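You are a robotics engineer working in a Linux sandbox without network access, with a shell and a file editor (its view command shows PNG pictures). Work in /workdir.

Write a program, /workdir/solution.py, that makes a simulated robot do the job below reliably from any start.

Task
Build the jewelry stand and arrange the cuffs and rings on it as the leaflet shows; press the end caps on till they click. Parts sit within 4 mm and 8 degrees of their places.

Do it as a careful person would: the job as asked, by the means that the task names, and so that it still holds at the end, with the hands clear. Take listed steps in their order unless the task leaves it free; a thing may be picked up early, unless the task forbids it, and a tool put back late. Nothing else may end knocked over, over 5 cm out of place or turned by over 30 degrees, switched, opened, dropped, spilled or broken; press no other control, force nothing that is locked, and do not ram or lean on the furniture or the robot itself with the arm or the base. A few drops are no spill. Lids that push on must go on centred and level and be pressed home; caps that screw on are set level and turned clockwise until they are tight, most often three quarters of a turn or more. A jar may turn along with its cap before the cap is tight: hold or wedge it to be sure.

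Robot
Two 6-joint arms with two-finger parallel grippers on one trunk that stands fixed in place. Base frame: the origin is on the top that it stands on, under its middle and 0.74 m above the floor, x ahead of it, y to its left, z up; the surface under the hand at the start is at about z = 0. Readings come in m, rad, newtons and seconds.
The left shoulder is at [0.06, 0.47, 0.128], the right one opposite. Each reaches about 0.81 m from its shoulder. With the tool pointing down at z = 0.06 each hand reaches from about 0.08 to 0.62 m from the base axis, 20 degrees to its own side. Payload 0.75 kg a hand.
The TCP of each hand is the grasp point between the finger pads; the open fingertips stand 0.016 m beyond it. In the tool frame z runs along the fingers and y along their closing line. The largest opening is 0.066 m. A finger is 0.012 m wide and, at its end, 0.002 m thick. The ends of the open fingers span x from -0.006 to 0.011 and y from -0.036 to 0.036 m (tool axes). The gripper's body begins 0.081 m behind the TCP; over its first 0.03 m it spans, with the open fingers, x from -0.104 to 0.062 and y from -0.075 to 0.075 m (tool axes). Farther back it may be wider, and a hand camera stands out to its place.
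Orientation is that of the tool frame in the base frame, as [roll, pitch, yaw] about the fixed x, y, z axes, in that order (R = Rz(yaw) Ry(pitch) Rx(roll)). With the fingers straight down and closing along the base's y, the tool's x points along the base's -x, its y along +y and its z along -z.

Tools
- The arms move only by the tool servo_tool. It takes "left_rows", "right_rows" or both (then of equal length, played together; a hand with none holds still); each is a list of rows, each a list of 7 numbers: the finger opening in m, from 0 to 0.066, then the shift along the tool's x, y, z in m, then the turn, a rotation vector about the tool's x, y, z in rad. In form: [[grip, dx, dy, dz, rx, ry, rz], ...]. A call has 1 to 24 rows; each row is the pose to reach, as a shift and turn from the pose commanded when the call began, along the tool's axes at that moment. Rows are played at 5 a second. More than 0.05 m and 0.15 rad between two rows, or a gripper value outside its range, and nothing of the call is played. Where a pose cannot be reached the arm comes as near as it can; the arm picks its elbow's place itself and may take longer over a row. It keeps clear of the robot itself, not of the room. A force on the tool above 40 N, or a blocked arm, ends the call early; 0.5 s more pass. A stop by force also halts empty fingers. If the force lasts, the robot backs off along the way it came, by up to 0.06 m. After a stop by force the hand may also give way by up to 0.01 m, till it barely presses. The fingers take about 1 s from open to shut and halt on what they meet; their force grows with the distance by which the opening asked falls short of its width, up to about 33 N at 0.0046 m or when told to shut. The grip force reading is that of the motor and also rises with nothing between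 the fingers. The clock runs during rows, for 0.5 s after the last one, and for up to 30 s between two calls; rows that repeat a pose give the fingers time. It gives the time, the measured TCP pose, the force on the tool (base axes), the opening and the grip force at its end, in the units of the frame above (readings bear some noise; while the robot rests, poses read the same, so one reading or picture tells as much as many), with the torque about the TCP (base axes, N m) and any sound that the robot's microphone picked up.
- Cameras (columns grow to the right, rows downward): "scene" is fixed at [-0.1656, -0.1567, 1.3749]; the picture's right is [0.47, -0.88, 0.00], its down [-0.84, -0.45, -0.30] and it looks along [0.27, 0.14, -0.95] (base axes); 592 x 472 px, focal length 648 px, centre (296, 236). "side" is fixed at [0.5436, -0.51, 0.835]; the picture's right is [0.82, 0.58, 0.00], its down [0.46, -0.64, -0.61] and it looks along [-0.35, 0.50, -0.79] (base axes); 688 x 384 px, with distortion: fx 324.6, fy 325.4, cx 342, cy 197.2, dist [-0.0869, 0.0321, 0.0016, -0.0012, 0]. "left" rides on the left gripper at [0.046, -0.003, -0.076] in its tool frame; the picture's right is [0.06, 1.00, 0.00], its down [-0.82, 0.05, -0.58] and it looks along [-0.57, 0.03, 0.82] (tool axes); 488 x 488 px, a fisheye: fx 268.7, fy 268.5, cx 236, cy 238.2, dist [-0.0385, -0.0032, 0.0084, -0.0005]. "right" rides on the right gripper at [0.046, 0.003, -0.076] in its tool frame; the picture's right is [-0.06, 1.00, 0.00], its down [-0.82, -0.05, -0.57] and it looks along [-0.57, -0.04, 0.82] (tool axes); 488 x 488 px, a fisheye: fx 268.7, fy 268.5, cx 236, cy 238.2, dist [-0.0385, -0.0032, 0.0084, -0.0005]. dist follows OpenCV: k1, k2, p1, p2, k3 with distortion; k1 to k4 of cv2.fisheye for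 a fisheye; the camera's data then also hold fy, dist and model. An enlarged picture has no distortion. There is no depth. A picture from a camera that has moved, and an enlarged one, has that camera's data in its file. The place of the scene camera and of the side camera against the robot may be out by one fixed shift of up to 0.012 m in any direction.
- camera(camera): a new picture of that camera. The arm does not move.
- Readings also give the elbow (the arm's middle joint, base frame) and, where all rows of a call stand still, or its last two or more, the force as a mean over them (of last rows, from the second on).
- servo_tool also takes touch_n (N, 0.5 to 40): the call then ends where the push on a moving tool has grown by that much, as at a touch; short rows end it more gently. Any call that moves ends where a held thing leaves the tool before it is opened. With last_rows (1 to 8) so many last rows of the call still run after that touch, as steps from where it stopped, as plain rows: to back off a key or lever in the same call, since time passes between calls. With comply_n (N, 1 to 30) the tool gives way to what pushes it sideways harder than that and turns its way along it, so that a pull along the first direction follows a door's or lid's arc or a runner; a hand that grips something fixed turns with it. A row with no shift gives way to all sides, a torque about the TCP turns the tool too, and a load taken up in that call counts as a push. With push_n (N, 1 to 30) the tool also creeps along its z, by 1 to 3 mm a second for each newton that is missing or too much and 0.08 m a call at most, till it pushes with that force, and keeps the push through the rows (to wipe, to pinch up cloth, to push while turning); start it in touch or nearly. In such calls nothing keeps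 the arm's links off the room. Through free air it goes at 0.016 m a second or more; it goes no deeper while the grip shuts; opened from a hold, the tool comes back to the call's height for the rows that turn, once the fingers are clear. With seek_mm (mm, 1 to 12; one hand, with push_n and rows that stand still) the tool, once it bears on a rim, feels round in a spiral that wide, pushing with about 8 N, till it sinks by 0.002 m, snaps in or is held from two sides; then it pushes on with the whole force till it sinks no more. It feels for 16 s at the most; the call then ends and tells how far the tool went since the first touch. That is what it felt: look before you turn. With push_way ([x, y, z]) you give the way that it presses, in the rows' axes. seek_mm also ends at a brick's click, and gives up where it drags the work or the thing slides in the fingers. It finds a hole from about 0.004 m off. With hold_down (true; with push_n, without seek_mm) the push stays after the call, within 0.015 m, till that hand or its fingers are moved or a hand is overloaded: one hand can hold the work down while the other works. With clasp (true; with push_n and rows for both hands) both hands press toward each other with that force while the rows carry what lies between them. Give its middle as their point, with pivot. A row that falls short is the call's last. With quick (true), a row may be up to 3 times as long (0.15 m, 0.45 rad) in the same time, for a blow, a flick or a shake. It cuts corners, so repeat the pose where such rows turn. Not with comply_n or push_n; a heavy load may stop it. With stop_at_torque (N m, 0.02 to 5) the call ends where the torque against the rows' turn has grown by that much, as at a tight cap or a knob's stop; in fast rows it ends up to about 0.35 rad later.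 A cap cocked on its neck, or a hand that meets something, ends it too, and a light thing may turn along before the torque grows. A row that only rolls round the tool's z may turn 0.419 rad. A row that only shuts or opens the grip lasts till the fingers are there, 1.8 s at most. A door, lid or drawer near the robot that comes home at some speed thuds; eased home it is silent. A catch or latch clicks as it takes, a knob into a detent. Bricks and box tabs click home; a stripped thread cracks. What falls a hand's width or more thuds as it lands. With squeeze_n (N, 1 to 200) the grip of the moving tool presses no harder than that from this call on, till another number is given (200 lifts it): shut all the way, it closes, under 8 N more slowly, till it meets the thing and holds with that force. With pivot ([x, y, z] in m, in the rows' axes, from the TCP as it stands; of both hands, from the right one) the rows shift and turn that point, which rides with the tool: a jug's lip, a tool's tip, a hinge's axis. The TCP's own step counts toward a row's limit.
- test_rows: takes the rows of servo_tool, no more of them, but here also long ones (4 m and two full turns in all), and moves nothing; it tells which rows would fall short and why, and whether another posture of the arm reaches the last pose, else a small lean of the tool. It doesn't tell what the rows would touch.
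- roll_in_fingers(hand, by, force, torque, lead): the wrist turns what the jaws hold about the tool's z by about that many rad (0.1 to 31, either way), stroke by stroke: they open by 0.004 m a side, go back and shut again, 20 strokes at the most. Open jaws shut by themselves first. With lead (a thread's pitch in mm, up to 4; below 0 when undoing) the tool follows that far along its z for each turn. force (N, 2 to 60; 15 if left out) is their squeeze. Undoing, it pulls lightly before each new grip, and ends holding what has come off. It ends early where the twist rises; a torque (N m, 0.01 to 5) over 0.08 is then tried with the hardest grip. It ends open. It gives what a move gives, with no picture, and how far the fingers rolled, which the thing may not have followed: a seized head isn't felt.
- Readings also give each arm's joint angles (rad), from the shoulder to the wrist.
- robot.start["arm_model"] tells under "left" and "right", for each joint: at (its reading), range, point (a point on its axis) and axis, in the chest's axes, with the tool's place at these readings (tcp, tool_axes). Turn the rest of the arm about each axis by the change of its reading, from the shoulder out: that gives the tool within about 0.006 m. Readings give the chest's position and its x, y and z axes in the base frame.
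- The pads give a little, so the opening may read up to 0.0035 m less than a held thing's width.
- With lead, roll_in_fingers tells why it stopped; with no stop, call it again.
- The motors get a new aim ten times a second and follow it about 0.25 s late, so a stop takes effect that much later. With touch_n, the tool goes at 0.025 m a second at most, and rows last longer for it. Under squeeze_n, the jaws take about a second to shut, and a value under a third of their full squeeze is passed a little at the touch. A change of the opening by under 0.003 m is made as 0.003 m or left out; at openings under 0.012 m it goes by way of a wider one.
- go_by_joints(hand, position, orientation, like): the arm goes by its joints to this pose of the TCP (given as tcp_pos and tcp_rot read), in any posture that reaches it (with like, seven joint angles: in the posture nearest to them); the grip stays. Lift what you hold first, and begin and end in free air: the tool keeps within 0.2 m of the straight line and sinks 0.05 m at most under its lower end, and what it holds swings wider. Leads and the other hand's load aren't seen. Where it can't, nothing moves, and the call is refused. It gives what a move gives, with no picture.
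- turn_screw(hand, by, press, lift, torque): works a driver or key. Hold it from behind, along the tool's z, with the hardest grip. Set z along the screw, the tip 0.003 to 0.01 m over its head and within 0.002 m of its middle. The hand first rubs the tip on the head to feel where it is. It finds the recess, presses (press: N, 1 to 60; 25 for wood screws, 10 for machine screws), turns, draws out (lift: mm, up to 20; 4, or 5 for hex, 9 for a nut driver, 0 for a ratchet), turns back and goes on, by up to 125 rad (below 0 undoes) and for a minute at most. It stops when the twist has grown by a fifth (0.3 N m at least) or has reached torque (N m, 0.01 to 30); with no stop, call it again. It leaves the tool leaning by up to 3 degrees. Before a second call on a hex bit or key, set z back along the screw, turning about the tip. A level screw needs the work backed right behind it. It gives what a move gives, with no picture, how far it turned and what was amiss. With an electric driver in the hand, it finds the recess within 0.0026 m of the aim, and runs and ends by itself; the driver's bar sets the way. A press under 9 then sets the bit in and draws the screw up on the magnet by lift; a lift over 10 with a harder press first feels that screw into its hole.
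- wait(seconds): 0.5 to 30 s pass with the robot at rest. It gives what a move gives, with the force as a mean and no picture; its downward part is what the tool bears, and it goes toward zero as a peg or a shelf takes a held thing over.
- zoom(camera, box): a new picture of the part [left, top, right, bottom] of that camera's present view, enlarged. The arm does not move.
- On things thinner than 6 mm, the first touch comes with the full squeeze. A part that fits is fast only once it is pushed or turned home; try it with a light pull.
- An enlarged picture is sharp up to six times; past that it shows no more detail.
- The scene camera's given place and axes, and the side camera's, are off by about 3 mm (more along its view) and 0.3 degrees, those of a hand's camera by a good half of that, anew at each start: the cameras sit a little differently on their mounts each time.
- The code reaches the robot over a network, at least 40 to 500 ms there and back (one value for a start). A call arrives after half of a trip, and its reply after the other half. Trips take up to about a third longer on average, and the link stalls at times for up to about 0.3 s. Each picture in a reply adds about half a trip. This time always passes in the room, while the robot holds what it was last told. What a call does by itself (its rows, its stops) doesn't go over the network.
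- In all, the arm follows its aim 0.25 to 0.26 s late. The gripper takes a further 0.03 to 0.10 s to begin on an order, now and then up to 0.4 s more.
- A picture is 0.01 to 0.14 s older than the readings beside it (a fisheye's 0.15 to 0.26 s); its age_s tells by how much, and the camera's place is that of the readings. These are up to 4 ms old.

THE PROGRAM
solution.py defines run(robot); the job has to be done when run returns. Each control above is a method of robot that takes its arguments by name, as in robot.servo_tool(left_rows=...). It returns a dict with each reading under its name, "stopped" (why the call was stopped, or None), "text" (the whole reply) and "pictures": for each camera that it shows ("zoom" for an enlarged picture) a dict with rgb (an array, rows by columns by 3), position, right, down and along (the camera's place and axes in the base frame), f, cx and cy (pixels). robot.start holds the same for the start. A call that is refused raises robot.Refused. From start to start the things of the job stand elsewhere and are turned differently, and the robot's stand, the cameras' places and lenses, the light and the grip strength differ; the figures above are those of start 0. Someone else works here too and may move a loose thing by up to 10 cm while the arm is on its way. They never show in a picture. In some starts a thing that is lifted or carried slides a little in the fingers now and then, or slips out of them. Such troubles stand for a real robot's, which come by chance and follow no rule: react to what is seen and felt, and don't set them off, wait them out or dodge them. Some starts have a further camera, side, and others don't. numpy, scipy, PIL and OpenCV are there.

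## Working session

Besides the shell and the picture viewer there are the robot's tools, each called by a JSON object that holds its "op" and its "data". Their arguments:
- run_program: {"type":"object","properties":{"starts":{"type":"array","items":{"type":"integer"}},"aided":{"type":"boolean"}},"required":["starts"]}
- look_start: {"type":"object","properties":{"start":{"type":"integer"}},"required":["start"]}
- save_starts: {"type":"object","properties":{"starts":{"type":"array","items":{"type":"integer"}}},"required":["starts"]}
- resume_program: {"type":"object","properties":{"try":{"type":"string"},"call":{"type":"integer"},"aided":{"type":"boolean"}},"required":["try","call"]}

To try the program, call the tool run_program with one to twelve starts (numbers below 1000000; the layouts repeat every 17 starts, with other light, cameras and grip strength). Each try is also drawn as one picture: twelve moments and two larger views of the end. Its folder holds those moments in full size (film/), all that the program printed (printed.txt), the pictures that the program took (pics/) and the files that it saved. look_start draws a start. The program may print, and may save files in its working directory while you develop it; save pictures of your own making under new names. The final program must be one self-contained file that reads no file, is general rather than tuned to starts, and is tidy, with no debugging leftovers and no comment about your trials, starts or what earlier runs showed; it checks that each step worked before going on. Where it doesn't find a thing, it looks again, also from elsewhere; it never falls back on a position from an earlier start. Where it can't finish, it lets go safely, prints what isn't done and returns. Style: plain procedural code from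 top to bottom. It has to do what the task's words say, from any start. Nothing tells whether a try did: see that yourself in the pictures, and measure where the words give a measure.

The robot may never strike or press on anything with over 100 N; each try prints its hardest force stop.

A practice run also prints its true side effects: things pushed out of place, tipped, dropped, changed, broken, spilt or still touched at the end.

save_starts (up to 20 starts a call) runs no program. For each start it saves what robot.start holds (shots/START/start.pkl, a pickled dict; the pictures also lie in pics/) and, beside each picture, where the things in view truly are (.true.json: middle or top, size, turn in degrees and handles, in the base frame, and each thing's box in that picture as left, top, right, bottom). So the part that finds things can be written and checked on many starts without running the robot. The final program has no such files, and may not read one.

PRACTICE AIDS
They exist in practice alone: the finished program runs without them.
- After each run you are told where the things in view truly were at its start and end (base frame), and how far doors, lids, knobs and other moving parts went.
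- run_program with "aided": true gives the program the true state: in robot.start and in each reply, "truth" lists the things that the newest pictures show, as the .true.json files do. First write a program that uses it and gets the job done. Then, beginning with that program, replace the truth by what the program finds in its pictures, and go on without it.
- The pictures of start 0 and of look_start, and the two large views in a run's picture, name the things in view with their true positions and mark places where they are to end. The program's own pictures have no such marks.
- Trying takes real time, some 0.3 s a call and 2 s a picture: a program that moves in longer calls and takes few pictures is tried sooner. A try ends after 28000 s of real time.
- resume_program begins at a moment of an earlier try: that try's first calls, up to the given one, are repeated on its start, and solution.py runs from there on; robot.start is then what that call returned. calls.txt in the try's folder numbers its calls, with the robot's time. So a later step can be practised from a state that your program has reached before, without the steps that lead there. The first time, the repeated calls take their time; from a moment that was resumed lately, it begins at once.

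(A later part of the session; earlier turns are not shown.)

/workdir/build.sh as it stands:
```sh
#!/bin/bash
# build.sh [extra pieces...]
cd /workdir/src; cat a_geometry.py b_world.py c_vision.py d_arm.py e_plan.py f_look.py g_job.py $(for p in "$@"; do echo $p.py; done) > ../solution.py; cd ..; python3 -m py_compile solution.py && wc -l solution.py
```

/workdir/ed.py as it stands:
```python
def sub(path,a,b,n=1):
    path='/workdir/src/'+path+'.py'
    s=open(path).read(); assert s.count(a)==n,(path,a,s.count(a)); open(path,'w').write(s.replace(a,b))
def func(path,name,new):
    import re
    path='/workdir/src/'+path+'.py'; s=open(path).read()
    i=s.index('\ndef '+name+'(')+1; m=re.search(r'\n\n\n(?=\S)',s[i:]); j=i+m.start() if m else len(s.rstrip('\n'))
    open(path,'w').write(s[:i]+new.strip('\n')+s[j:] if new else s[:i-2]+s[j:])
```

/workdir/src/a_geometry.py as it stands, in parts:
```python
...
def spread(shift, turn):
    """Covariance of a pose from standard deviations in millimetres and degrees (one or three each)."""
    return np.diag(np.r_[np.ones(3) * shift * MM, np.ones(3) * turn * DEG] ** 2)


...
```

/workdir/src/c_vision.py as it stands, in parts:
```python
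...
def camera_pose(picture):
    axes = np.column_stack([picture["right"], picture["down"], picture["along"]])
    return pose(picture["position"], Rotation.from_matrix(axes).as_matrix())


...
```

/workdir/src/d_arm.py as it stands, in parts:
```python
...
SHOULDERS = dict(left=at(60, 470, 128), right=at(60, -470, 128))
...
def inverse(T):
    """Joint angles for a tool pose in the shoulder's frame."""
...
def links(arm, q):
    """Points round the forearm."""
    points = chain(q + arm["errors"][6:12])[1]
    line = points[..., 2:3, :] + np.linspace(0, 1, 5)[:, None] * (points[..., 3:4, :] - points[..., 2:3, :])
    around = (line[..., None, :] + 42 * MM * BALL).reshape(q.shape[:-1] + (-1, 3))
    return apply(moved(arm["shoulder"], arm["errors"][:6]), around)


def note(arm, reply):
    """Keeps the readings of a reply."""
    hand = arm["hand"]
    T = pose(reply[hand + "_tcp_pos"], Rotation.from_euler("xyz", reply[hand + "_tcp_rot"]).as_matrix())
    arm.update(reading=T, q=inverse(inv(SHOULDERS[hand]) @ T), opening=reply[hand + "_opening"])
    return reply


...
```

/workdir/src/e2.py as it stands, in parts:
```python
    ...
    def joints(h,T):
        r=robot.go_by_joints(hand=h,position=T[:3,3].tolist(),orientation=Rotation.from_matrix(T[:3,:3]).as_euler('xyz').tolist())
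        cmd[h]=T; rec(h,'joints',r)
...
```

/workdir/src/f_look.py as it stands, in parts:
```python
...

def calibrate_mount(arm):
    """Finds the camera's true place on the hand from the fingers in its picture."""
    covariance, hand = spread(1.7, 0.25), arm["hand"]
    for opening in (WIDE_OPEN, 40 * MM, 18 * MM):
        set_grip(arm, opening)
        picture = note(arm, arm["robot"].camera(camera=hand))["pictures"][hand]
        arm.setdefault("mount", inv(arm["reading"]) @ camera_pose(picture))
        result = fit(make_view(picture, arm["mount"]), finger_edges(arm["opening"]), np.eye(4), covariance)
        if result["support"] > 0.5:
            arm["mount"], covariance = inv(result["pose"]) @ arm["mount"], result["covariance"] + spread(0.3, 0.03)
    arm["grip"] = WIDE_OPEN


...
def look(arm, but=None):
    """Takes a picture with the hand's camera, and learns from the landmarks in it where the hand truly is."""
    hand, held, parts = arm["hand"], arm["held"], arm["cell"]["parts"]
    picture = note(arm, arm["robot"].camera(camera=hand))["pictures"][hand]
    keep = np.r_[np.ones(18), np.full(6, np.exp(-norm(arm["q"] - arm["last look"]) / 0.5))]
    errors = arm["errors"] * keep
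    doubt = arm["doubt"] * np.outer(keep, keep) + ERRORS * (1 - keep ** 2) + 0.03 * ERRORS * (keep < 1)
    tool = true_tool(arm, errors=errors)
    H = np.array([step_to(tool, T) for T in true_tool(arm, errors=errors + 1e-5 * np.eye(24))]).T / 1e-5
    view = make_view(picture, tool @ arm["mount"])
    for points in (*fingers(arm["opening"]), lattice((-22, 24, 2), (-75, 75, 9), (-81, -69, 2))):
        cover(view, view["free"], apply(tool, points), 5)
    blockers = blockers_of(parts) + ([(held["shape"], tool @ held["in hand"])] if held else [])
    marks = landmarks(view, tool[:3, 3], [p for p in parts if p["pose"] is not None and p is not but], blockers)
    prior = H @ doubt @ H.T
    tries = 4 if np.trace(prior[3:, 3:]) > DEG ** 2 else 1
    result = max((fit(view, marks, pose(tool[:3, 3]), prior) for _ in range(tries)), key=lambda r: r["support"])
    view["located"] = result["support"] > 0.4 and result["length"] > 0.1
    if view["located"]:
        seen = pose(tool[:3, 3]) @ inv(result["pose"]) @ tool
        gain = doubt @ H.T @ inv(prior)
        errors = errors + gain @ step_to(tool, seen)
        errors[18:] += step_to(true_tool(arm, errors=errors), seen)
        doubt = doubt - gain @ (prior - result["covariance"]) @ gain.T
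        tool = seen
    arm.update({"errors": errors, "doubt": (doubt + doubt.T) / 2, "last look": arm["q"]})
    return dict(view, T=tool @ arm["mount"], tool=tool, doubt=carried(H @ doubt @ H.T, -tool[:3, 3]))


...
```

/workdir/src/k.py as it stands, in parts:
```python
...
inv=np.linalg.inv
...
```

```bash
cd /workdir; python3 - <<'E'
from ed import *
sub('d_arm','q.shape[:-1] + (-1, 3))','q.shape[:-1] + (5 * len(BALL), 3))')
E
export OMP_NUM_THREADS=1 OPENBLAS_NUM_THREADS=1; (python3 tq.py 0 1 2 3 4 5 6 7 8 > v/a.txt 2>&1 &  python3 tq.py 9 10 11 12 13 14 15 16 > v/b.txt 2>&1; wait); cat v/a.txt v/b.txt
```

```text
0 [375.  60.] 38s rows 1079 [29, 33, 33, 10, 27, 32, 11, 28, 4, 15] [29, 25, 25, 30, 33, 33, 24, 33, 24, 22] upL:2(30,30) upL:1(0,0) baL:2(11,10) caL:4(30,30) caL:1(6,10) cuR*:4(0,0) cuL:1(10,10) cuL:1(11,10) cuR:3(30,30) cuR:2(23,20) coR:1(20,20) coR:1(10,10) riR:3(10,10) riR:3(0,0) riR:3(10,10) riR:2(0,0) diL:1(9,10)
1 [325.  10.] 42s rows 980 [29, 31, 31, 6, 30, 33, 11, 28, 4, 15] [33, 31, 29, 26, 33, 33, 24, 33, 24, 22] upL:4(30,60) upL*:12(60,30) upL:5(40,50) baL:2(12,10) caL:4(30,30) caL:2(1,0) cuR:3(20,20) cuR:2(20,20) cuR:2(16,10) cuR:2(16,10) coR:1(10,10) coR:1(10,10) riR:3(0,0) riR:3(10,10) riR:2(0,0) riR:3(10,10) diR:2(20,20)
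2 [375.  10.] 33s rows 884 [33, 27, 27, 9, 30, 33, 11, 28, 4, 15] [31, 29, 29, 26, 33, 33, 24, 33, 24, 22] upR:3(30,30) upL:4(40,50) - caL:5(39,40) caL:2(9,10) cuR:3(40,40) - cuR:5(30,30) cuR:1(10,10) coR:1(10,10) coR:1(10,10) riR:4(20,20) riR:2(1,0) riR:2(0,0) riR:2(0,0) diL:2(10,10)
3 [375.  60.] 38s rows 1280 upL:2(30,30) upL*:9(1,0) upL:5(30,60) baL:1(10,10) caR:3(11,10) caL:1(0,0) cuL:1(10,10) cuR*:4(0,0) cuL:1(10,10) cuR:2(30,30) cuR:2(19,20) coR:1(20,20) coR:1(10,10) riR:3(10,10) riR:2(2,10) riR:3(10,10) riR:2(0,0) diL:1(4,10)
4 [325.  10.] 33s rows 838 upL:2(30,30) - baL:1(10,10) caR:1(0,0) caL:1(1,0) cuR:2(29,30) cuL:1(10,10) - cuR:1(10,10) coR:1(10,10) coR:1(10,10) riR:3(0,0) - riR:2(0,0) riR:2(0,0) diL:1(9,10)
5 [375.  60.] 24s rows 813 upL:2(30,30) upL*:8(2,0) upL:5(30,60) baL:2(10,10) caR:2(10,10) - cuL:1(0,0) - cuR:2(30,30) cuR:2(20,20) coR:1(20,20) coR:1(10,10) - - riR:3(10,10) riR:2(0,0) diL:3(31,30)
6 [375. -40.] 40s rows 1004 upR:4(50,50) upL:1(10,10) baL:3(30,30) caR:3(19,20) caL:2(10,10) cuR:2(20,20) cuR:2(20,20) cuR:1(10,10) cuR:1(10,10) coR:1(10,10) coR:1(10,10) riR:2(1,0) riR:2(0,0) riR:2(0,0) riR:2(0,0) diL:1(10,10)
7 [375.  60.] 36s rows 1171 upL:2(30,30) upL:1(0,0) baL:2(12,10) caL:4(31,30) caL:2(12,10) cuR*:3(0,0) cuL:1(0,0) cuR*:4(1,0) cuL:1(10,10) cuR:4(30,30) cuL:2(20,20) coR:1(20,20) coR:1(10,10) riR:3(10,10) riR:3(1,0) riR:3(10,10) riR:2(12,20) diL:1(9,10)
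8 [375. -40.] 42s rows 971 upR:1(20,20) upL:4(39,50) baL:3(30,30) caR:3(21,20) caL:2(11,10) cuR:2(20,20) cuR:2(20,20) cuR:2(16,10) cuR:1(10,10) coR:1(10,10) coR:1(10,10) riR:2(0,0) riR:2(0,0) riR:2(0,0) riR:2(0,0) diL:1(10,10)
9 [375.  60.] 45s rows 1269 upL:2(30,30) upL:1(0,0) baL:2(11,10) caL:4(31,30) caL:1(1,0) cuR*:4(0,0) cuL:1(10,10) cuR*:11(1,0) cuL:7(40,50) cuR:3(30,30) cuR:2(20,20) coR:1(20,20) coR:1(10,10) riL:2(0,0) riR:3(0,0) riR:3(10,10) riR:3(11,10) diL:1(10,10)
10 [375.  10.] 41s rows 939 upR:1(20,20) upL:1(10,10) baL:2(15,20) caR:2(0,0) caL:2(2,0) cuR:6(32,30) cuR:3(30,30) cuR:1(20,20) cuR:1(10,10) coR:1(10,10) coR:1(10,10) riR:3(1,0) riR:2(0,0) riR:2(0,0) riR:2(0,0) diR:2(2,20)
11 [375.  60.] 36s rows 1044 upL:2(30,30) upL:5(33,60) baL:2(11,10) caL:4(19,30) caL:1(0,0) cuR*:4(13,0) cuL:1(0,0) cuL:1(10,10) cuR:3(30,30) cuR:2(20,20) coR:1(20,20) coR:1(10,10) riR:3(10,10) riR:3(1,0) riR:4(40,50) riR:2(0,0) diL:1(10,10)
12 [375.  10.] 40s rows 944 upL:5(29,60) upL:6(30,60) baL:2(19,20) caR:5(40,40) caL:2(1,0) cuR:8(30,30) cuR:3(30,30) cuR:2(20,20) cuR:2(16,10) coR:1(10,10) coR:1(10,10) riR:3(0,0) riR:2(0,0) riR:2(1,0) riR:2(0,0) diL:1(10,10)
13 [375.  60.] 33s rows 1092 upL:2(30,30) upL:1(0,0) baL:1(10,10) caL:3(27,40) caL:2(1,0) cuL:9(40,40) cuL:1(10,10) cuR:2(30,30) cuR:3(24,20) coR:1(20,20) coR:1(10,10) riR:3(9,10) riR:3(0,0) riR:3(10,10) riR:2(0,0) diL:1(6,10)
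14 [375.  10.] 41s rows 1015 upL:3(40,40) - baL:2(21,20) caL:5(40,40) caL:1(1,0) cuR:6(33,30) cuR:4(29,30) cuR:2(20,20) cuR:1(10,10) coR:1(10,10) coR:1(10,10) riL:3(10,10) riR:3(0,0) riR:2(0,0) riR:2(0,0) diL:1(10,10)
15 [375.  60.] 38s rows 1099 upL:2(30,30) upL:1(0,0) baL:1(10,10) caR:3(10,10) caL:1(0,0) cuR*:4(1,0) cuL:1(0,0) cuR*:5(13,0) cuL:1(10,10) cuL:2(10,10) cuR:3(23,20) coR:1(20,20) coR:1(10,10) riR:3(9,10) riR:3(0,0) riR:3(9,10) riR:2(10,10) diL:1(9,10)
16 [375. -40.] 37s rows 945 upL:5(50,50) upL*:9(0,0) upL:5(30,60) baL:3(31,30) caR:1(0,0) caL:2(13,10) cuR:3(24,20) cuR:2(20,20) cuR:1(10,10) cuR:1(10,10) coR:1(10,10) coR:1(10,10) riR:3(0,0) riR:3(26,10) riR:2(0,0) riR:2(0,0) diR:2(10,10)
```

```bash
cd /workdir; ./build.sh z_debug
```

```text
1560 solution.py
```

{"op": "run_program", "data": {"starts": [0,6], "aided": true}}

```text
start 0: the program crashed; ended at 46 s after 21 calls; force stops 0; side effects: none; picture: runs/010_start0/film.png
truly, at the start (base frame, m): walnut upright middle [0.299, 0.368, 0.064], turned 59.0 degrees; walnut upright middle [0.433, 0.373, 0.064], turned 38.0 degrees; velvet bar middle [0.36, 0.305, 0.025], turned -90.0 degrees; gold cuff middle [0.356, -0.174, 0.033], turned -170.0 degrees; silver cuff middle [0.269, 0.055, 0.033], turned -164.0 degrees; black cuff middle [0.315, -0.197, 0.033], turned 0.0 degrees; teal cuff middle [0.17, -0.197, 0.028], turned 108.0 degrees; ring cone middle [0.45, -0.12, 0.047], turned -90.0 degrees; ring cone middle [0.45, -0.175, 0.047], turned -90.0 degrees; gold ring middle [0.335, -0.289, 0.014], turned -168.0 degrees; red ring middle [0.446, -0.309, 0.014], turned -136.0 degrees; silver ring middle [0.152, 0.01, 0.005], turned 13.0 degrees; green ring middle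 [0.173, -0.25, 0.005], turned -41.0 degrees; pink earring dish middle [0.251, 0.257, 0.022], turned -106.0 degrees; brass end cap middle [0.163, 0.239, 0.012], turned 133.0 degrees; brass end cap middle [0.216, 0.347, 0.016], turned 165.0 degrees
truly, at the end (base frame, m): walnut upright middle [0.299, 0.368, 0.064], turned 59.0 degrees; walnut upright middle [0.433, 0.373, 0.064], turned 38.0 degrees; velvet bar middle [0.36, 0.305, 0.025], turned -90.0 degrees; gold cuff middle [0.356, -0.174, 0.033], turned -170.0 degrees; silver cuff middle [0.269, 0.055, 0.033], turned -164.0 degrees; black cuff middle [0.315, -0.197, 0.033], turned 0.0 degrees; teal cuff middle [0.17, -0.197, 0.028], turned 108.0 degrees; ring cone middle [0.45, -0.12, 0.047], turned -90.0 degrees; ring cone middle [0.45, -0.175, 0.047], turned -90.0 degrees; gold ring middle [0.335, -0.289, 0.014], turned -168.0 degrees; red ring middle [0.446, -0.309, 0.014], turned -136.0 degrees; silver ring middle [0.152, 0.01, 0.005], turned 13.0 degrees; green ring middle [0.173, -0.25, 0.005], turned -41.0 degrees; pink earring dish middle [0.251, 0.257, 0.022], turned -106.0 degrees; brass end cap middle [0.163, 0.239, 0.012], turned 133.0 degrees; brass end cap middle [0.216, 0.347, 0.016], turned 165.0 degrees
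Traceback (most recent call last):
  File "solution.py", line 1558, in run
    try: _real_run(_Spy(robot))
         ~~~~~~~~~^^^^^^^^^^^^^
  File "solution.py", line 1423, in run
    calibrate(arm)
    ~~~~~~~~~^^^^^
  File "solution.py", line 1205, in calibrate
    calibrate_mount(arm)
    ~~~~~~~~~~~~~~~^^^^^
  File "solution.py", line 1465, in <lambda>
    f=globals()[name]; globals()[name]=lambda *a,**k:w(f,*a,**k)
                                                     ~^^^^^^^^^^
  File "solution.py", line 1502, in _
    f(arm); _L('mount',_p(arm['mount']),'%.2f'%_S['fit']['support'])
    ~^^^^^
  File "solution.py", line 1155, in calibrate_mount
    picture = note(arm, arm["robot"].camera(camera=hand))["pictures"][hand]
              ~~~~^^^^^^^^^^^^^^^^^^^^^^^^^^^^^^^^^^^^^^^
  File "solution.py", line 793, in note
    T = pose(reply[hand + "_tcp_pos"], Rotation.from_euler("xyz", reply[hand + "_tcp_rot"]).as_matrix())
             ~~~~~^^^^^^^^^^^^^^^^^^^
KeyError: 'left_tcp_pos'

start 6: the program crashed; ended at 32 s after 15 calls; force stops 0; side effects: none; picture: runs/010_start6/film.png
truly, at the start (base frame, m): walnut upright middle [0.427, 0.283, 0.064], turned -153.0 degrees; walnut upright middle [0.327, 0.177, 0.064], turned -33.0 degrees; velvet bar middle [0.249, 0.298, 0.025], turned -175.0 degrees; gold cuff middle [0.149, -0.094, 0.024], turned -1.0 degrees; silver cuff middle [0.235, -0.365, 0.033], turned -17.0 degrees; black cuff middle [0.166, -0.328, 0.024], turned -174.0 degrees; teal cuff middle [0.165, -0.197, 0.024], turned -176.0 degrees; ring cone middle [0.45, -0.22, 0.047], turned -90.0 degrees; ring cone middle [0.45, -0.275, 0.047], turned -90.0 degrees; gold ring middle [0.213, 0.033, 0.014], turned 100.0 degrees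; red ring middle [0.365, -0.304, 0.014], turned 108.0 degrees; silver ring middle [0.33, -0.405, 0.014], turned -25.0 degrees; green ring middle [0.347, -0.212, 0.014], turned -59.0 degrees; pink earring dish middle [0.191, 0.126, 0.022], turned 96.0 degrees; brass end cap middle [0.27, 0.122, 0.016], turned 104.0 degrees; brass end cap middle [0.195, 0.19, 0.016], turned 116.0 degrees
truly, at the end (base frame, m): walnut upright middle [0.427, 0.283, 0.064], turned -153.0 degrees; walnut upright middle [0.327, 0.177, 0.064], turned -33.0 degrees; velvet bar middle [0.249, 0.298, 0.025], turned -175.0 degrees; gold cuff middle [0.149, -0.094, 0.024], turned -1.0 degrees; silver cuff middle [0.235, -0.365, 0.033], turned -17.0 degrees; black cuff middle [0.166, -0.328, 0.024], turned -174.0 degrees; teal cuff middle [0.165, -0.197, 0.024], turned -176.0 degrees; ring cone middle [0.45, -0.22, 0.047], turned -90.0 degrees; ring cone middle [0.45, -0.275, 0.047], turned -90.0 degrees; gold ring middle [0.213, 0.033, 0.014], turned 100.0 degrees; red ring middle [0.365, -0.304, 0.014], turned 108.0 degrees; silver ring middle [0.33, -0.405, 0.014], turned -25.0 degrees; green ring middle [0.347, -0.212, 0.014], turned -59.0 degrees; pink earring dish middle [0.191, 0.126, 0.022], turned 96.0 degrees; brass end cap middle [0.27, 0.122, 0.016], turned 104.0 degrees; brass end cap middle [0.195, 0.19, 0.016], turned 116.0 degrees
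Traceback (most recent call last):
  File "solution.py", line 1558, in run
    try: _real_run(_Spy(robot))
         ~~~~~~~~~^^^^^^^^^^^^^
  File "solution.py", line 1423, in run
    calibrate(arm)
    ~~~~~~~~~^^^^^
  File "solution.py", line 1205, in calibrate
    calibrate_mount(arm)
    ~~~~~~~~~~~~~~~^^^^^
  File "solution.py", line 1465, in <lambda>
    f=globals()[name]; globals()[name]=lambda *a,**k:w(f,*a,**k)
                                                     ~^^^^^^^^^^
  File "solution.py", line 1502, in _
    f(arm); _L('mount',_p(arm['mount']),'%.2f'%_S['fit']['support'])
    ~^^^^^
  File "solution.py", line 1155, in calibrate_mount
    picture = note(arm, arm["robot"].camera(camera=hand))["pictures"][hand]
              ~~~~^^^^^^^^^^^^^^^^^^^^^^^^^^^^^^^^^^^^^^^
  File "solution.py", line 793, in note
    T = pose(reply[hand + "_tcp_pos"], Rotation.from_euler("xyz", reply[hand + "_tcp_rot"]).as_matrix())
             ~~~~~^^^^^^^^^^^^^^^^^^^
KeyError: 'left_tcp_pos'
```

```bash
cd /workdir; python3 - <<'E'
from ed import *
sub('f_look','''def calibrate_mount(arm):
    """Finds the camera's true place on the hand from the fingers in its picture."""
    covariance, hand = spread(1.7, 0.25), arm["hand"]
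''','''def hand_picture(arm):
    """A picture from the hand's camera; its place renews the reading of the joints."""
    hand = arm["hand"]
    picture = arm["robot"].camera(camera=hand)["pictures"][hand]
    given = arm.setdefault("given mount", inv(arm["reading"]) @ camera_pose(picture))
    arm["q"] = inverse(inv(SHOULDERS[hand]) @ camera_pose(picture) @ inv(given))
    return picture


def calibrate_mount(arm):
    """Finds the camera's true place on the hand from the fingers in its picture."""
    covariance = spread(1.7, 0.25)
''')
sub('f_look','''        picture = note(arm, arm["robot"].camera(camera=hand))["pictures"][hand]
        arm.setdefault("mount", inv(arm["reading"]) @ camera_pose(picture))
''','''        picture = hand_picture(arm)
        arm.setdefault("mount", arm["given mount"])
''')
sub('f_look','''    hand, held, parts = arm["hand"], arm["held"], arm["cell"]["parts"]
    picture = note(arm, arm["robot"].camera(camera=hand))["pictures"][hand]
''','''    held, parts, picture = arm["held"], arm["cell"]["parts"], hand_picture(arm)
''')
E
./build.sh z_debug; cat runs/010_start0/log.txt | head -24 | cut -c1-160
```

```text
1568 solution.py
4 plate [376.4  50.7   0. ][0. 0. 0.] [0.4 0.1 0. ]
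4 search 19 35s
4    found velvet bar [-14.9 244.8  25.1][-15.  -0.  90.] m0.42 err[ 0.1 -0.2  0.1] tilt 15/0
4    found pink dish [-123.7  197.4   22. ][ 1. -0.  0.] m0.59 err[0.3 0.4 0. ] tilt 1/0
4    found teal cuff [-203.9 -256.7   23.1][-12.  -0. 108.] m0.64 err[ 0.3  0.1 -1. ] tilt 12/13
4    found green ring [-201.4 -310.1    4.5][ 0.  0. -0.] m0.40 err[ 0.6 -0.1 -0.5] tilt 0/0
4    found red ring [  71.2 -369.2   13.5][-0. -0. -0.] m0.57 err[ 0.2 -0.2 -0.5] tilt 0/0
4    found walnut upright [ 58.2 313.4  63.9][ 0. -0. 39.] m0.58 err[ 0.2  0.4 -0.1] tilt 0/0
4    found walnut upright [-75.8 308.5  63.8][ 0. -0. 59.] m0.54 err[ 0.2  0.5 -0.2] tilt 0/0
4    found walnut cone [  74.9 -235.    47. ][-0.  0.  0.] m0.42 err[-0.1 -0.  -0. ] tilt 0/0
4    found walnut cone [  75. -180.   47.][-0.  0. -0.] m0.41 err[-0. -0. -0.] tilt 0/0
4    found gold cuff [ -18.6 -234.    28.1][ 0. -0. 11.] m0.55 err[ 0.4  0.  -0.9] tilt 0/0
4    found gold cap [-159.   287.2   16. ][ -1.   0. 165.] m0.57 err[-0.   0.2 -0. ] tilt 1/0
4    found gold cap [-211.7  180.5    7. ][ -1.  -1. 135.] m0.47 err[ 0.3  1.5 -5. ] tilt 1/12
4    found gold ring [ -39.8 -349.2   13.5][-0. -0.  0.] m0.57 err[ 0.2 -0.2 -0.5] tilt 0/0
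4    found black cuff [ -59.6 -257.    28.1][ 0. -0.  0.] m0.53 err[ 0.4  0.  -0.9] tilt 0/0
4    found silver cuff [-105.2   -4.8   28.1][ 0. -0. 16.] m0.42 err[ 0.7  0.1 -0.9] tilt 0/0
4    found silver ring [-223.4  -49.8    4.5][-0.  0. -0.] m0.57 err[-0.4  0.2 -0.5] tilt 0/0
45     grip 66.0 -> 65.9 0.1
45 Traceback (most recent call last):
  File "solution.py", line 1558, in run
    try: _real_run(_Spy(robot))
         ~~~~~~~~~^^^^^^^^^^^^^
  File "solution.py", line 1423, in run
```

{"op": "run_program", "data": {"starts": [0], "aided": true}}

```text
start 0: the program crashed; ended at 1646 s after 426 calls; force stops 1, the hardest at 49 N; side effects: jewelry bar is still touched; picture: runs/011_start0/film.png
truly, at the start (base frame, m): walnut upright middle [0.299, 0.368, 0.064], turned 59.0 degrees; walnut upright middle [0.433, 0.373, 0.064], turned 38.0 degrees; velvet bar middle [0.36, 0.305, 0.025], turned -90.0 degrees; gold cuff middle [0.356, -0.174, 0.033], turned -170.0 degrees; silver cuff middle [0.269, 0.055, 0.033], turned -164.0 degrees; black cuff middle [0.315, -0.197, 0.033], turned 0.0 degrees; teal cuff middle [0.17, -0.197, 0.028], turned 108.0 degrees; ring cone middle [0.45, -0.12, 0.047], turned -90.0 degrees; ring cone middle [0.45, -0.175, 0.047], turned -90.0 degrees; gold ring middle [0.335, -0.289, 0.014], turned -168.0 degrees; red ring middle [0.446, -0.309, 0.014], turned -136.0 degrees; silver ring middle [0.152, 0.01, 0.005], turned 13.0 degrees; green ring middle [0.173, -0.25, 0.005], turned -41.0 degrees; pink earring dish middle [0.251, 0.257, 0.022], turned -106.0 degrees; brass end cap middle [0.163, 0.239, 0.012], turned 133.0 degrees; brass end cap middle [0.216, 0.347, 0.016], turned 165.0 degrees
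truly, at the end (base frame, m): walnut upright middle [0.411, -0.036, 0.075], turned 90.0 degrees; walnut upright middle [0.418, -0.021, 0.084], turned -93.0 degrees; velvet bar middle [0.407, 0.058, 0.164], turned 90.0 degrees; gold cuff middle [0.356, -0.174, 0.033], turned -170.0 degrees; silver cuff middle [0.269, 0.055, 0.033], turned -164.0 degrees; black cuff middle [0.315, -0.197, 0.033], turned 0.0 degrees; teal cuff middle [0.17, -0.197, 0.028], turned 108.0 degrees; ring cone middle [0.45, -0.12, 0.047], turned -90.0 degrees; ring cone middle [0.45, -0.175, 0.047], turned -90.0 degrees; gold ring middle [0.335, -0.289, 0.014], turned -168.0 degrees; red ring middle [0.446, -0.309, 0.014], turned -136.0 degrees; silver ring middle [0.152, 0.01, 0.005], turned 13.0 degrees; green ring middle [0.173, -0.25, 0.005], turned -41.0 degrees; pink earring dish middle [0.251, 0.257, 0.022], turned -106.0 degrees; brass end cap middle [0.163, 0.238, 0.012], turned 132.0 degrees; brass end cap middle [0.216, 0.347, 0.016], turned 165.0 degrees
Setback: the walnut upright doesn't go in
Setback: the walnut upright isn't where it was
Setback: the left arm was stopped: stopped in row 4 (left hand): the force on the tool passed its limit at 49 N (the readings are from after the stop); the commanded pose is now the measured one
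Setback: the walnut upright isn't where it was
Setback: no walnut upright is in sight
Setback: no walnut upright is in sight
Setback: no walnut upright is in sight
Setback: no walnut upright is in sight
Traceback (most recent call last):
  File "solution.py", line 1566, in run
    try: _real_run(_Spy(robot))
         ~~~~~~~~~^^^^^^^^^^^^^
  File "solution.py", line 1436, in run
    fill(cell, seat)
    ~~~~^^^^^^^^^^^^
  File "solution.py", line 1404, in fill
    put(move)
    ~~~^^^^^^
  File "solution.py", line 1473, in <lambda>
    f=globals()[name]; globals()[name]=lambda *a,**k:w(f,*a,**k)
                                                     ~^^^^^^^^^^
  File "solution.py", line 1555, in _
    f(m); _L('PUT',m['part']['name'],'seated' if m['part']['seat'] else 'loose',_p(m['part']['pose']))
    ~^^^
  File "solution.py", line 1349, in put
    T = aim(arm, target, T)
  File "solution.py", line 1473, in <lambda>
    f=globals()[name]; globals()[name]=lambda *a,**k:w(f,*a,**k)
                                                     ~^^^^^^^^^^
  File "solution.py", line 1526, in _
    part=arm['held']; H=part['in hand']; T=f(arm,target,near); k=len(target['parents'])
                                           ~^^^^^^^^^^^^^^^^^
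  File "solution.py", line 1298, in aim
    result = refit(view, parent, parent["pose"], SEATED, blockers)
                                 ~~~~~~^^^^^^^^
TypeError: 'NoneType' object is not subscriptable
```

```bash
cd /workdir; grep -v 'found' runs/011_start0/log.txt | head -110 | cut -c1-200; tail -1 runs/011_start0/log.txt
```

```text
4 plate [376.4  50.7   0. ][0. 0. 0.] [0.4 0.1 0. ]
4 search 19 34s
45     grip 66.0 -> 65.9 0.1
48     grip 40.0 -> 40.0 0.1
50     grip 18.0 -> 18.0 0.0
50 mount [ 46.2  -3.  -75.9][-35.   0.  86.] 0.86
56     travel 26 l 6s q [-52.   1.  94.   0.  80.   0.] miss [ 3.2  1.1  0.7 -2.  -1.5  4.8] 
56   look 27 l sup 0.82 len 0.61  corr [ 99.2  -3.9 -51.2] [ 7.1 19.6 -5. ] rest [-0.1 -0.2 -1.  -0.6 -2.5 -0.9]
64     travel 29 l 8s q [ -60.    8.   87.    6.   70. -124.] miss [ 0.3  1.4  1.4 -0.4 -2.5 -1.7] 
64   look 30 l sup 0.88 len 0.53  corr [2.9 5.3 2.3] [-2.2  0.3 -0.8] rest [ 0.8 -0.3 -0.2 -2.7 -1.2 -1.5]
76     travel 32 l 12s q [-48.  -9. 115.  -6.  45. 138.] miss [-3.9 -1.8  0.5  7.2  0.2 -8.1] 
76   look 33 l sup 0.84 len 0.59  corr [-6.3  1.9  4.1] [1.8 0.7 0.7] rest [-0.   0.6 -0.3  1.6 -0.4 -2.5]
81     travel 34 l 5s q [-24. -25. 118.   2.  86. 109.] miss [ 1.6 -2.  -2.3 -4.   2.9  5.1] 
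81   look 35 l sup 0.73 len 0.79  corr [-9.5  1.2  1.4] [ 1.2 -0.6 -0.1] rest [-0.5  1.  -0.3  3.7 -2.1 -2.1]
90     travel 37 l 8s q [  0. -23.  94.   0. 110.   0.] miss [-5.5 -0.5  1.1  1.7  0.4 -4.4] 
91     grip 66.0 -> 65.9 0.0
93     grip 40.0 -> 40.0 0.1
95     grip 18.0 -> 18.0 0.1
95 mount [ 46.6   1.9 -78.5][-35.  -0.  94.] 0.93
102     travel 44 r 6s q [ 59. -12. 127.   0.  30.  -0.] miss [ 2.6  2.9  0.6  1.8  5.4 -2.3] 
102   look 45 r sup 0.77 len 0.72  corr [ 29.9 -11.8 -22.6] [-5.6 16.5  4.7] rest [ 0.2 -0.1 -0.1 -0.1  0.3  0.3]
110     travel 47 r 9s q [  55.    7.   95.    3.   42. -125.] miss [-1.7  1.1  4.6 -6.3 -2.7  4.5] 
110   look 48 r sup 0.88 len 0.56  corr [3.2 0.5 3.5] [ 0.5  0.3 -0.8] rest [ 0.6  0.7  0.4 -1.8  0.4 -0.8]
122     travel 50 r 12s q [ 74.   7.  95.  -9.  42. 136.] miss [-0.3  6.  -6.6 -0.8  7.1  2.1] 
122   look 51 r sup 0.85 len 0.60  corr [-0.  -1.   1.2] [ 1.5  2.  -0.8] rest [-0.5 -0.   0.4 -1.2  0.5 -0.2]
130     travel 53 r 8s q [ 58. -24. 118.  -1.  79.   6.] miss [-3.5 -3.7 -0.2  3.3 -1.9 -1.2] 
130   look 54 r sup 0.78 len 0.43  corr [ 0.4 -3.7  0.8] [ 2.2  1.4 -0.2] rest [-0.3 -0.7  0.1  0.6  1.4 -1.1]
136     travel 55 r 6s q [  0. -23.  94.   0. 110.   0.] miss [-4.2  1.2 -2.7  0.6  1.5 -5.6] 
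136 PLAN 55 walnut upright left cost 2.2 direct w36 tilts 30 30 0.5s
141     travel 56 l 5s q [ -4.  -6. 116. -23.  90. -55.] miss [-1.2  3.2 -0.2 -0.8  4.8  1.2] 
141   look 57 l sup 0.75 len 0.59  corr [-2.4  5.3  0.2] [0.7 1.7 0.4] rest [ 0.1 -0.3 -0.5  0.9 -1.9 -0.3]
141   sight walnut upright 0.65/0.57 0.67/0.61 moved [ 0.1 -0.2 -1.2 -0.9 -0.2  0.3] [-75.7 308.3  62.7][-1.  0. 59.] err[ 0.3  0.3 -1.3] tilt 1/0
143       glide 58 z136.7 miss [-0.2  0.2 -0.2  2.   2.2 -1.1] F [ 1.  -0.5 -0.9] sag [ 2.2 -0.9 -0.2 -1.3 -2.   1.5] band [1.  1.  1.  1.2 1.1 1. ]
143   look 59 l sup 0.73 len 0.59  corr [-0.8  1.4  0. ] [ 1.7  0.4 -0.2] rest [-0.1 -0.3 -0.4  1.1 -2.4 -0.5]
143   sight walnut upright 0.62/0.53 0.68/0.63 moved [ 0.2  0.1 -0.7  0.1 -0.4 -0.1] [-75.5 308.4  62. ][-1. -0. 59.] err[ 0.5  0.4 -2. ] tilt 1/0
145       glide 60 z136.1 miss [ 0.6 -0.1  0.1 -0.5  2.7 -0.4] F [-0.1 -0.7 -0.5] sag [ 2.1 -2.1  1.1 -1.2 -3.   1.7] band [1.  0.9 1.  1.2 1.2 1.1]
148       glide 61 z99.7 miss [ 0.8  0.1  0.3 -1.  -4.1  0.1] F [ 1.1 -1.2  0. ] sag [ 1.8 -2.   1.5 -0.9 -2.4  0.9] band [1.  0.9 1.1 1.1 1.1 1. ]
149       glide 62 z96.7 miss [-0.8  0.1  0.  -1.3 -2.3 -4.2] F [-1.   0.3  0.7] sag [ 1.7 -1.1  0.4 -0.8 -2.2 -1. ] band [1.  1.  1.  1.1 1.1 0.8]
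150     grip 0.0 -> 35.3 33.1
153       glide 64 z158.1 miss [-0.1  0.4  1.1  2.  -1.4 -1.5] F [ 0.4 -0.6 -0.6] sag [ 1.7 -1.1  0.4 -0.8 -2.2 -1. ] band [1.  1.  1.  1.1 1.1 0.8]
161     travel 66 l 8s q [ -48.   40.   51.  -18.   72. -132.] miss [ 2.1  4.  -0.1  1.4 -1.5  0.6] 
161   look 67 l sup 0.80 len 0.35  corr [-5.3 -0.1 -5. ] [1.  1.3 2.2] rest [-0.1 -0.3 -0.5  1.5 -2.3  3.2]
161   aim sup ['0.66', '0.66'] slid [ 0.4 -1.  -2.5  1.6  0.1  1.5] goal [0. 0. 0.] err[ 2.1 -0.2 -0.3] tilt 2/0
163       glide 68 z121.4 miss [-1.3  0.5 -1.3  5.8  1.9 -1.2] F [-1.2  1.  -0.4] sag [ 1.6 -2.2 -0.8 -2.5 -2.5 -0.5] band [1.1 1.  0.9 1.4 1.1 0.9]
164       glide 69 z121.4 miss [ 0.7 -0.7 -0.5 -1.2 -5.   2.7] F [ 2.1 -1.6 -0.5] sag [ 2.  -2.3 -1.3 -3.6  0.1  0. ] band [1.1 0.9 1.  1.6 0.8 0.9]
166       glide 70 z121.4 miss [ 0.7  1.  -0.3  1.  -0.2 -2.1] F [-0.4 -0.2 -1.3] sag [ 1.3 -2.4 -1.5 -3.4 -0.5 -1.5] band [1.1 0.9 1.  1.6 0.7 0.8]
167       glide 71 z121.4 miss [ 1.6 -0.1  1.5 -6.  -0.7  2.3] F [ 1.6 -2.5  0.4] sag [ 0.3 -2.6 -0.1 -1.9 -0.2 -2. ] band [1.2 1.  0.9 1.7 0.7 0.9]
169       glide 72 z121.4 miss [ 0.5  1.2 -0.1  2.9  3.6 -0.2] F [-0.8  1.3 -0.2] sag [-0.6 -3.1  0.9 -1.7 -2.5 -1.9] band [1.2 1.  1.  1.7 0.4 0.9]
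170       glide 73 z121.4 miss [ 0.5  0.1  0.1  0.8 -0.7  0.1] F [-0.9  0.9 -0.5] sag [-0.7 -3.6  2.1 -2.2 -3.2 -1.7] band [1.3 1.  1.1 1.7 0.6 0.9]
170   look 74 l sup 0.80 len 0.40  corr [-0.5  1.  -1. ] [ 1.3  0.5 -0.4] rest [-0.1 -0.1 -0.4  1.8 -2.7  3.6]
170   aim sup ['0.67', '0.67'] slid [-0.2  0.1  0.5  0.1  0.2 -0.1] goal [0. 0. 0.] err[ 2.2 -0.4  0. ] tilt 0/2
173       glide 75 z120.4 miss [ 0.9  0.8 -0.2 -1.4 -1.2  3.8] F [ 0.3 -0.6  0.2] sag [-1.3 -2.6 -0.  -2.1 -1.2 -1.8] band [1.2 1.  1.2 1.7 1.1 0.9]
174       glide 76 z120.4 miss [-0.   0.2 -0.1 -1.4  1.5  2.3] F [ 1.5 -0.8 -0.7] sag [-1.6 -2.  -1.2 -1.4 -0.4 -1.5] band [1.2 1.1 1.3 1.7 1.2 0.9]
176       glide 77 z117.9 miss [-1.1 -0.1 -0.7  4.6  3.2 -0.5] F [-0.5  0.4 -0.5] sag [-1.6 -2.  -1.2 -1.4 -0.4 -1.5] band [1.2 1.1 1.3 1.7 1.2 0.9]
177       glide 78 z115.4 miss [ 0.3 -1.   1.4 -2.3 -4.8  3.1] F [ 1.9 -0.1 -0.7] sag [-1.6 -2.  -1.2 -1.4 -0.4 -1.5] band [1.2 1.1 1.3 1.7 1.2 0.9]
178       glide 79 z112.9 miss [-0.  -0.1  2.8 -2.  -2.  -4.4] F [-1.3  1.5 -0.3] sag [-1.6 -2.  -1.2 -1.4 -0.4 -1.5] band [1.2 1.1 1.3 1.7 1.2 0.9]
180       glide 80 z110.4 miss [ 0.4 -0.3  5.2 -4.  -5.5 -2.4] F [-0.2  0.6  1.4] sag [-1.6 -2.  -1.2 -1.4 -0.4 -1.5] band [1.2 1.1 1.3 1.7 1.2 0.9]
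180   lower 13.6 of 15
180   look 81 l sup 0.80 len 0.40  corr [-0.3  0.1 -0.1] [ 1.4  1.2 -0.5] rest [-0.4 -0.2 -0.5  2.  -2.7  3.5]
180   aim sup ['0.63', '0.63'] slid [-0.  -0.1 -1.  -0.  -1.2  0.2] goal [0. 0. 0.] err[ 2.2 -0.1  0. ] tilt 1/2
182       glide 82 z121.0 miss [-0.5 -0.7 -3.1  2.6  1.7  1.5] F [ 1.  -1.4 -1.3] sag [-1.6 -2.  -1.2 -1.4 -0.4 -1.5] band [1.2 1.1 1.3 1.7 1.2 0.9]
183       glide 83 z121.0 miss [-0.  -1.3  0.4 -0.6 -1.  -1.5] F [ 0.4  0.3 -0.8] sag [-1.  -3.4  1.7 -1.7 -1.4 -0.9] band [1.3 1.1 1.1 1.7 1.1 0.9]
185       glide 84 z121.0 miss [-0.9 -0.7 -1.9  0.7  3.3 -1.5] F [ 0.1 -1.2 -0.1] sag [-0.6 -4.5  1.5 -0.9 -1.2 -1.2] band [1.3 1.2 1.1 1.7 1.  0.9]
186       glide 85 z121.0 miss [-0.5  0.3  1.6  0.5 -0.3 -1.9] F [0.2 0.2 0. ] sag [-0.5 -3.6  1.8 -1.2 -2.5 -1.2] band [1.3 1.1 1.1 1.6 0.9 0.9]
188       glide 86 z121.0 miss [-0.2  1.1 -1.1  4.5  1.4 -0.7] F [-0.3  1.5  0.4] sag [-0.7 -3.5  0.8 -1.9 -3.3 -1.3] band [1.3 1.1 1.  1.7 1.1 0.9]
189       glide 87 z121.0 miss [ 0.9 -0.4  2.1 -2.6 -2.9 -1.5] F [-0.6  0.3 -0.8] sag [-0.9 -3.9  3.8 -1.9 -4.7 -1.5] band [1.3 1.1 0.9 1.7 1.2 0.9]
191       glide 88 z121.0 miss [ 0.9 -0.6  0.4 -4.5 -3.4  4.3] F [ 1.1 -2.   0. ] sag [-0.9 -3.5  2.9 -1.8 -1.8 -1.1] band [1.3 1.1 0.8 1.7 0.9 0.9]
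192       glide 89 z121.0 miss [-1.   0.8 -2.   7.5  3.9 -4.2] F [-1.   1.5 -2.2] sag [-0.7 -4.4  3.  -2.6 -4.2 -1.3] band [1.3 1.1 0.8 1.7 0.5 0.9]
192   look 90 l sup 0.80 len 0.38  corr [-0.4  0.1 -0.3] [ 0.9  0.9 -0.5] rest [-0.2  0.1 -0.3  2.1 -2.6  3.5]
192   aim sup ['0.60', '0.60'] slid [-0.1  0.  -0.  -0.2 -0.1  0.3] goal [0. 0. 0.] err[1.8 0.2 0.4] tilt 1/2
194       glide 91 z119.5 miss [ 1.4 -0.1 -1.1 -1.2 -0.3  1.9] F [ 1.7 -2.4 -0.8] sag [-1.3 -5.8  4.1 -2.2 -3.6 -1.6] band [1.3 1.1 0.9 1.6 0.4 0.9]
196       glide 92 z119.5 miss [-1.4 -0.9 -1.5  3.6  0.6 -3.8] F [-0.1  0.3 -1.4] sag [-0.2 -6.9  4.8 -3.  -4.2 -1.5] band [1.2 1.2 0.9 1.5 0.4 0.9]
197       glide 93 z119.5 miss [-1.3 -0.4 -3.1  0.8  2.6  2.8] F [ 0.8 -2.   0.1] sag [ 0.6 -6.6  0.8 -2.6 -0.9 -1.1] band [1.2 1.2 0.7 1.4 0.4 0.9]
199       glide 94 z119.5 miss [ 0.2  1.7 -2.9  3.9  2.  -1.2] F [ 0.8 -0.1 -0.9] sag [-0.2 -6.5 -2.4 -2.3  0.1 -3. ] band [1.2 1.2 1.  1.5 0.8 0.8]
200       glide 95 z119.5 miss [-2.4  0.7 -2.4  7.7  6.  -1.5] F [-2.1  1.8 -0.9] sag [ 0.7 -6.1 -5.  -3.  -0.8 -2. ] band [1.1 1.2 1.1 1.4 0.6 0.7]
202       glide 96 z119.5 miss [-1.1  0.  -1.   0.8  4.2 -0.5] F [-0.8  2.4 -0.9] sag [ 0.9 -6.  -6.2 -2.1 -1.  -2. ] band [1.1 1.2 1.2 1.3 0.6 0.7]
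203       glide 97 z119.5 miss [ 1.  -0.8  3.  -4.5 -3.6  0.4] F [-0.6  0.6 -1.2] sag [ 0.8 -6.1 -3.2 -2.1 -1.8 -1.6] band [1.1 1.2 1.  1.2 0.6 0.7]
204       glide 98 z120.0 miss [ 0.8 -0.7  1.8 -4.4 -3.6  1.5] F [-0.8  0.4 -1.8] sag [ 0.7 -5.8 -2.1 -2.  -1.  -1.4] band [1.1 1.2 1.1 1.2 0.5 0.7]
206       glide 99 z117.5 miss [ 1.3 -0.  -0.   0.7 -0.3  1.9] F [-0.8  1.4 -0.9] sag [ 0.3 -7.2  0.5 -2.6 -2.2 -0.5] band [1.1 1.1 1.3 1.3 0.8 0.8]
207       glide 100 z115.0 miss [ 0.6 -0.9  1.8 -1.2 -2.   1.1] F [-1.3  0.5 -0.9] sag [ 0.3 -7.2  0.5 -2.6 -2.2 -0.5] band [1.1 1.1 1.3 1.3 0.8 0.8]
209       glide 101 z112.5 miss [-0.8 -0.   4.  -2.8 -0.7 -2.4] F [-3.9  2.9 -1. ] sag [ 0.3 -7.2  0.5 -2.6 -2.2 -0.5] band [1.1 1.1 1.3 1.3 0.8 0.8]
209   lower 15.5 of 15
209   look 102 l sup 0.79 len 0.37  corr [-0.1  0.5 -0.4] [ 1.6  0.8 -0.2] rest [-0.2 -0.2 -0.4  2.  -2.8  3.6]
209   aim sup ['0.65', '0.64'] slid [-0.   0.1  0.3  0.2  0.3 -0.5] goal [0. 0. 0.] err[ 2.5 -0.   0.3] tilt 0/2
211       glide 103 z121.4 miss [ 0.2 -0.   3.6 -4.3 -7.5  0. ] F [-1.   0.  -0.2] sag [ 0.3 -7.2  0.5 -2.6 -2.2 -0.5] band [1.1 1.1 1.3 1.3 0.8 0.8]
212       glide 104 z121.4 miss [-0.2 -0.5  3.1 -5.1 -0.4 -0.8] F [-0.3  0.2 -0.1] sag [ 0.3 -6.3  1.9 -1.4 -3.2 -0.6] band [1.1 1.2 1.2 1.1 0.7 0.8]
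214       glide 105 z121.4 miss [-1.1  0.9 -1.4  5.   3.7 -3. ] F [-2.5  2.  -0.8] sag [ 0.3 -6.3  0.8 -1.6 -4.5 -1.1] band [1.1 1.2 1.1 1.1 0.9 0.8]
215       glide 106 z121.4 miss [ 0.6 -0.1  0.  -0.2 -4.   1.2] F [-0.8  0.5 -1.4] sag [ 0.4 -6.1  0.5 -2.6 -3.3 -0.9] band [1.1 1.2 1.1 1.1 0.8 0.8]
215   look 107 l sup 0.79 len 0.38  corr [ 0.1 -0.1  0.2] [ 1.  1. -0.] rest [-0.1 -0.3 -0.3  1.7 -2.5  3.1]
215   aim sup ['0.64', '0.64'] slid [-0.1  0.1  0.2  0.   0.  -0.1] goal [0. 0. 0.] err[ 2.6 -0.1 -0.1] tilt 0/2
217       glide 108 z120.1 miss [-0.7  0.1  0.   1.2  3.  -1.2] F [-2.4  2.7 -1.6] sag [ 0.5 -6.2  0.9 -2.2 -4.6 -0.7] band [1.1 1.2 1.2 1.  1.  0.9]
219       glide 109 z120.1 miss [ 0.8  0.1 -1.  -2.7 -3.2  2.6] F [-0.1  0.1 -1.1] sag [ 0.3 -5.7 -1.5 -1.9 -1.2 -1.5] band [1.1 1.2 1.  1.  0.5 0.8]
220       glide 110 z120.1 miss [-0.1 -0.6  0.7 -0.8  1.2 -2.3] F [-0.4  0.7 -1.2] sag [ 0.3 -6.6  0.8 -1.4 -2.9 -1.7] band [1.1 1.1 0.9 1.1 0.4 0.8]
222       glide 111 z120.1 miss [-0.1  0.2 -1.1  2.2  1.2 -0.2] F [-1.2  1.2 -1.8] sag [ 0.4 -7.2  0.8 -1.7 -3.2 -1.6] band [1.1 1.1 0.9 1.  0.5 0.8]
223       glide 112 z116.5 miss [ 0.1  0.4  0.5  3.2 -0.7  1.1] F [-1.1  1.1 -0.5] sag [ 0.4 -7.2  0.8 -1.7 -3.2 -1.6] band [1.1 1.1 0.9 1.  0.5 0.8]
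224       glide 113 z114.0 miss [ 1.  -0.2  2.  -2.5 -3.7 -1. ] F [-2.4  1.4 -1.3] sag [ 0.4 -7.2  0.8 -1.7 -3.2 -1.6] band [1.1 1.1 0.9 1.  0.5 0.8]
226       glide 114 z111.5 miss [ 1.  -0.5  4.2 -5.3 -1.8  0.3] F [ 2.  -0.3  2.1] sag [ 0.4 -7.2  0.8 -1.7 -3.2 -1.6] band [1.1 1.1 0.9 1.  0.5 0.8]
226   lower 14.1 of 15
226   look 115 l sup 0.79 len 0.38  corr [-0.1  0.3 -0. ] [ 1.3  0.9 -0.2] rest [-0.1 -0.6 -0.2  1.7 -2.5  2.9]
226   aim sup ['0.66', '0.66'] slid [-0.3  0.1 -0.4 -0.1 -0.9 -0.1] goal [0. 0. 0.] err[ 1.7 -0.2 -0.5] tilt 1/2
228       glide 116 z121.3 miss [ 0.1 -0.7 -0.3  1.2 -1.4  0.6] F [ 2.  -0.6 -0.2] sag [ 0.4 -7.2  0.8 -1.7 -3.2 -1.6] band [1.1 1.1 0.9 1.  0.5 0.8]
228   look 117 l sup 0.78 len 0.38  corr [-0.6  0.   0.1] [ 0.9  0.6 -0.2] rest [ 0.  -0.5 -0.3  2.1 -2.5  2.7]
228   aim sup ['0.64', '0.64'] slid [-0.  -0.1 -0.   0.1 -0.   0.1] goal [0. 0. 0.] err[ 2.3 -0.2 -0.1] tilt 0/2
230       glide 118 z119.8 miss [-0.2 -0.9  0.4 -2.3 -0.8  3.7] F [ 2.9 -2.6  0.3] sag [ 0.9 -6.9  0.4 -1.7 -1.6 -0.2] band [1.2 1.1 0.9 1.1 0.4 1. ]
232       glide 119 z119.8 miss [-1.  -0.1 -0.4  0.8  2.1 -2.2] F [ 0.1  1.2 -0.2] sag [ 1.2 -6.9 -0.  -1.3 -2.1 -0.5] band [1.2 1.1 0.9 1.1 0.4 1. ]
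233       glide 120 z119.8 miss [ 1.9  0.6  1.3 -4.2 -3.   2.7] F [ 1.5 -1.1 -0.8] sag [ 0.1 -6.3  0.1 -0.7 -1.1 -1.3] band [1.1 1.1 0.9 1.2 0.4 1. ]
235       glide 121 z119.8 miss [ 2.1  1.5 -0.1  4.5 -2.9  4.3] F [ 1.8 -1.4 -0.5] sag [-0.8 -6.6  1.  -3.  -1.7  0. ] band [1.2 1.1 0.9 0.7 0.4 0.9]
236       glide 122 z119.8 miss [-0.3  0.3  0.3  2.6 -3.2 -2.4] F [-0.2  0.  -1.2] sag [-0.4 -6.1  0.7 -4.4 -2.  -0.2] band [1.1 1.1 0.9 1.3 0.5 0.9]
238       glide 123 z119.8 miss [-0.1 -0.9  1.1 -2.4 -2.8  0.6] F [ 0.6 -0.5 -0.4] sag [ 0.1 -5.8  1.2 -4.7 -1.2  0.2] band [1.2 1.1 0.9 1.3 0.4 0.9]
239       glide 124 z119.8 miss [-1.2 -0.6  0.7 -2.1  4.9 -1.7] F [ 0.1 -0.5 -0.4] sag [ 0.3 -5.7  1.7 -2.9 -2.5  0.2] band [1.2 1.1 0.9 1.2 0.4 0.9]
1645 END calls 426 cpu 852 real 1961
```

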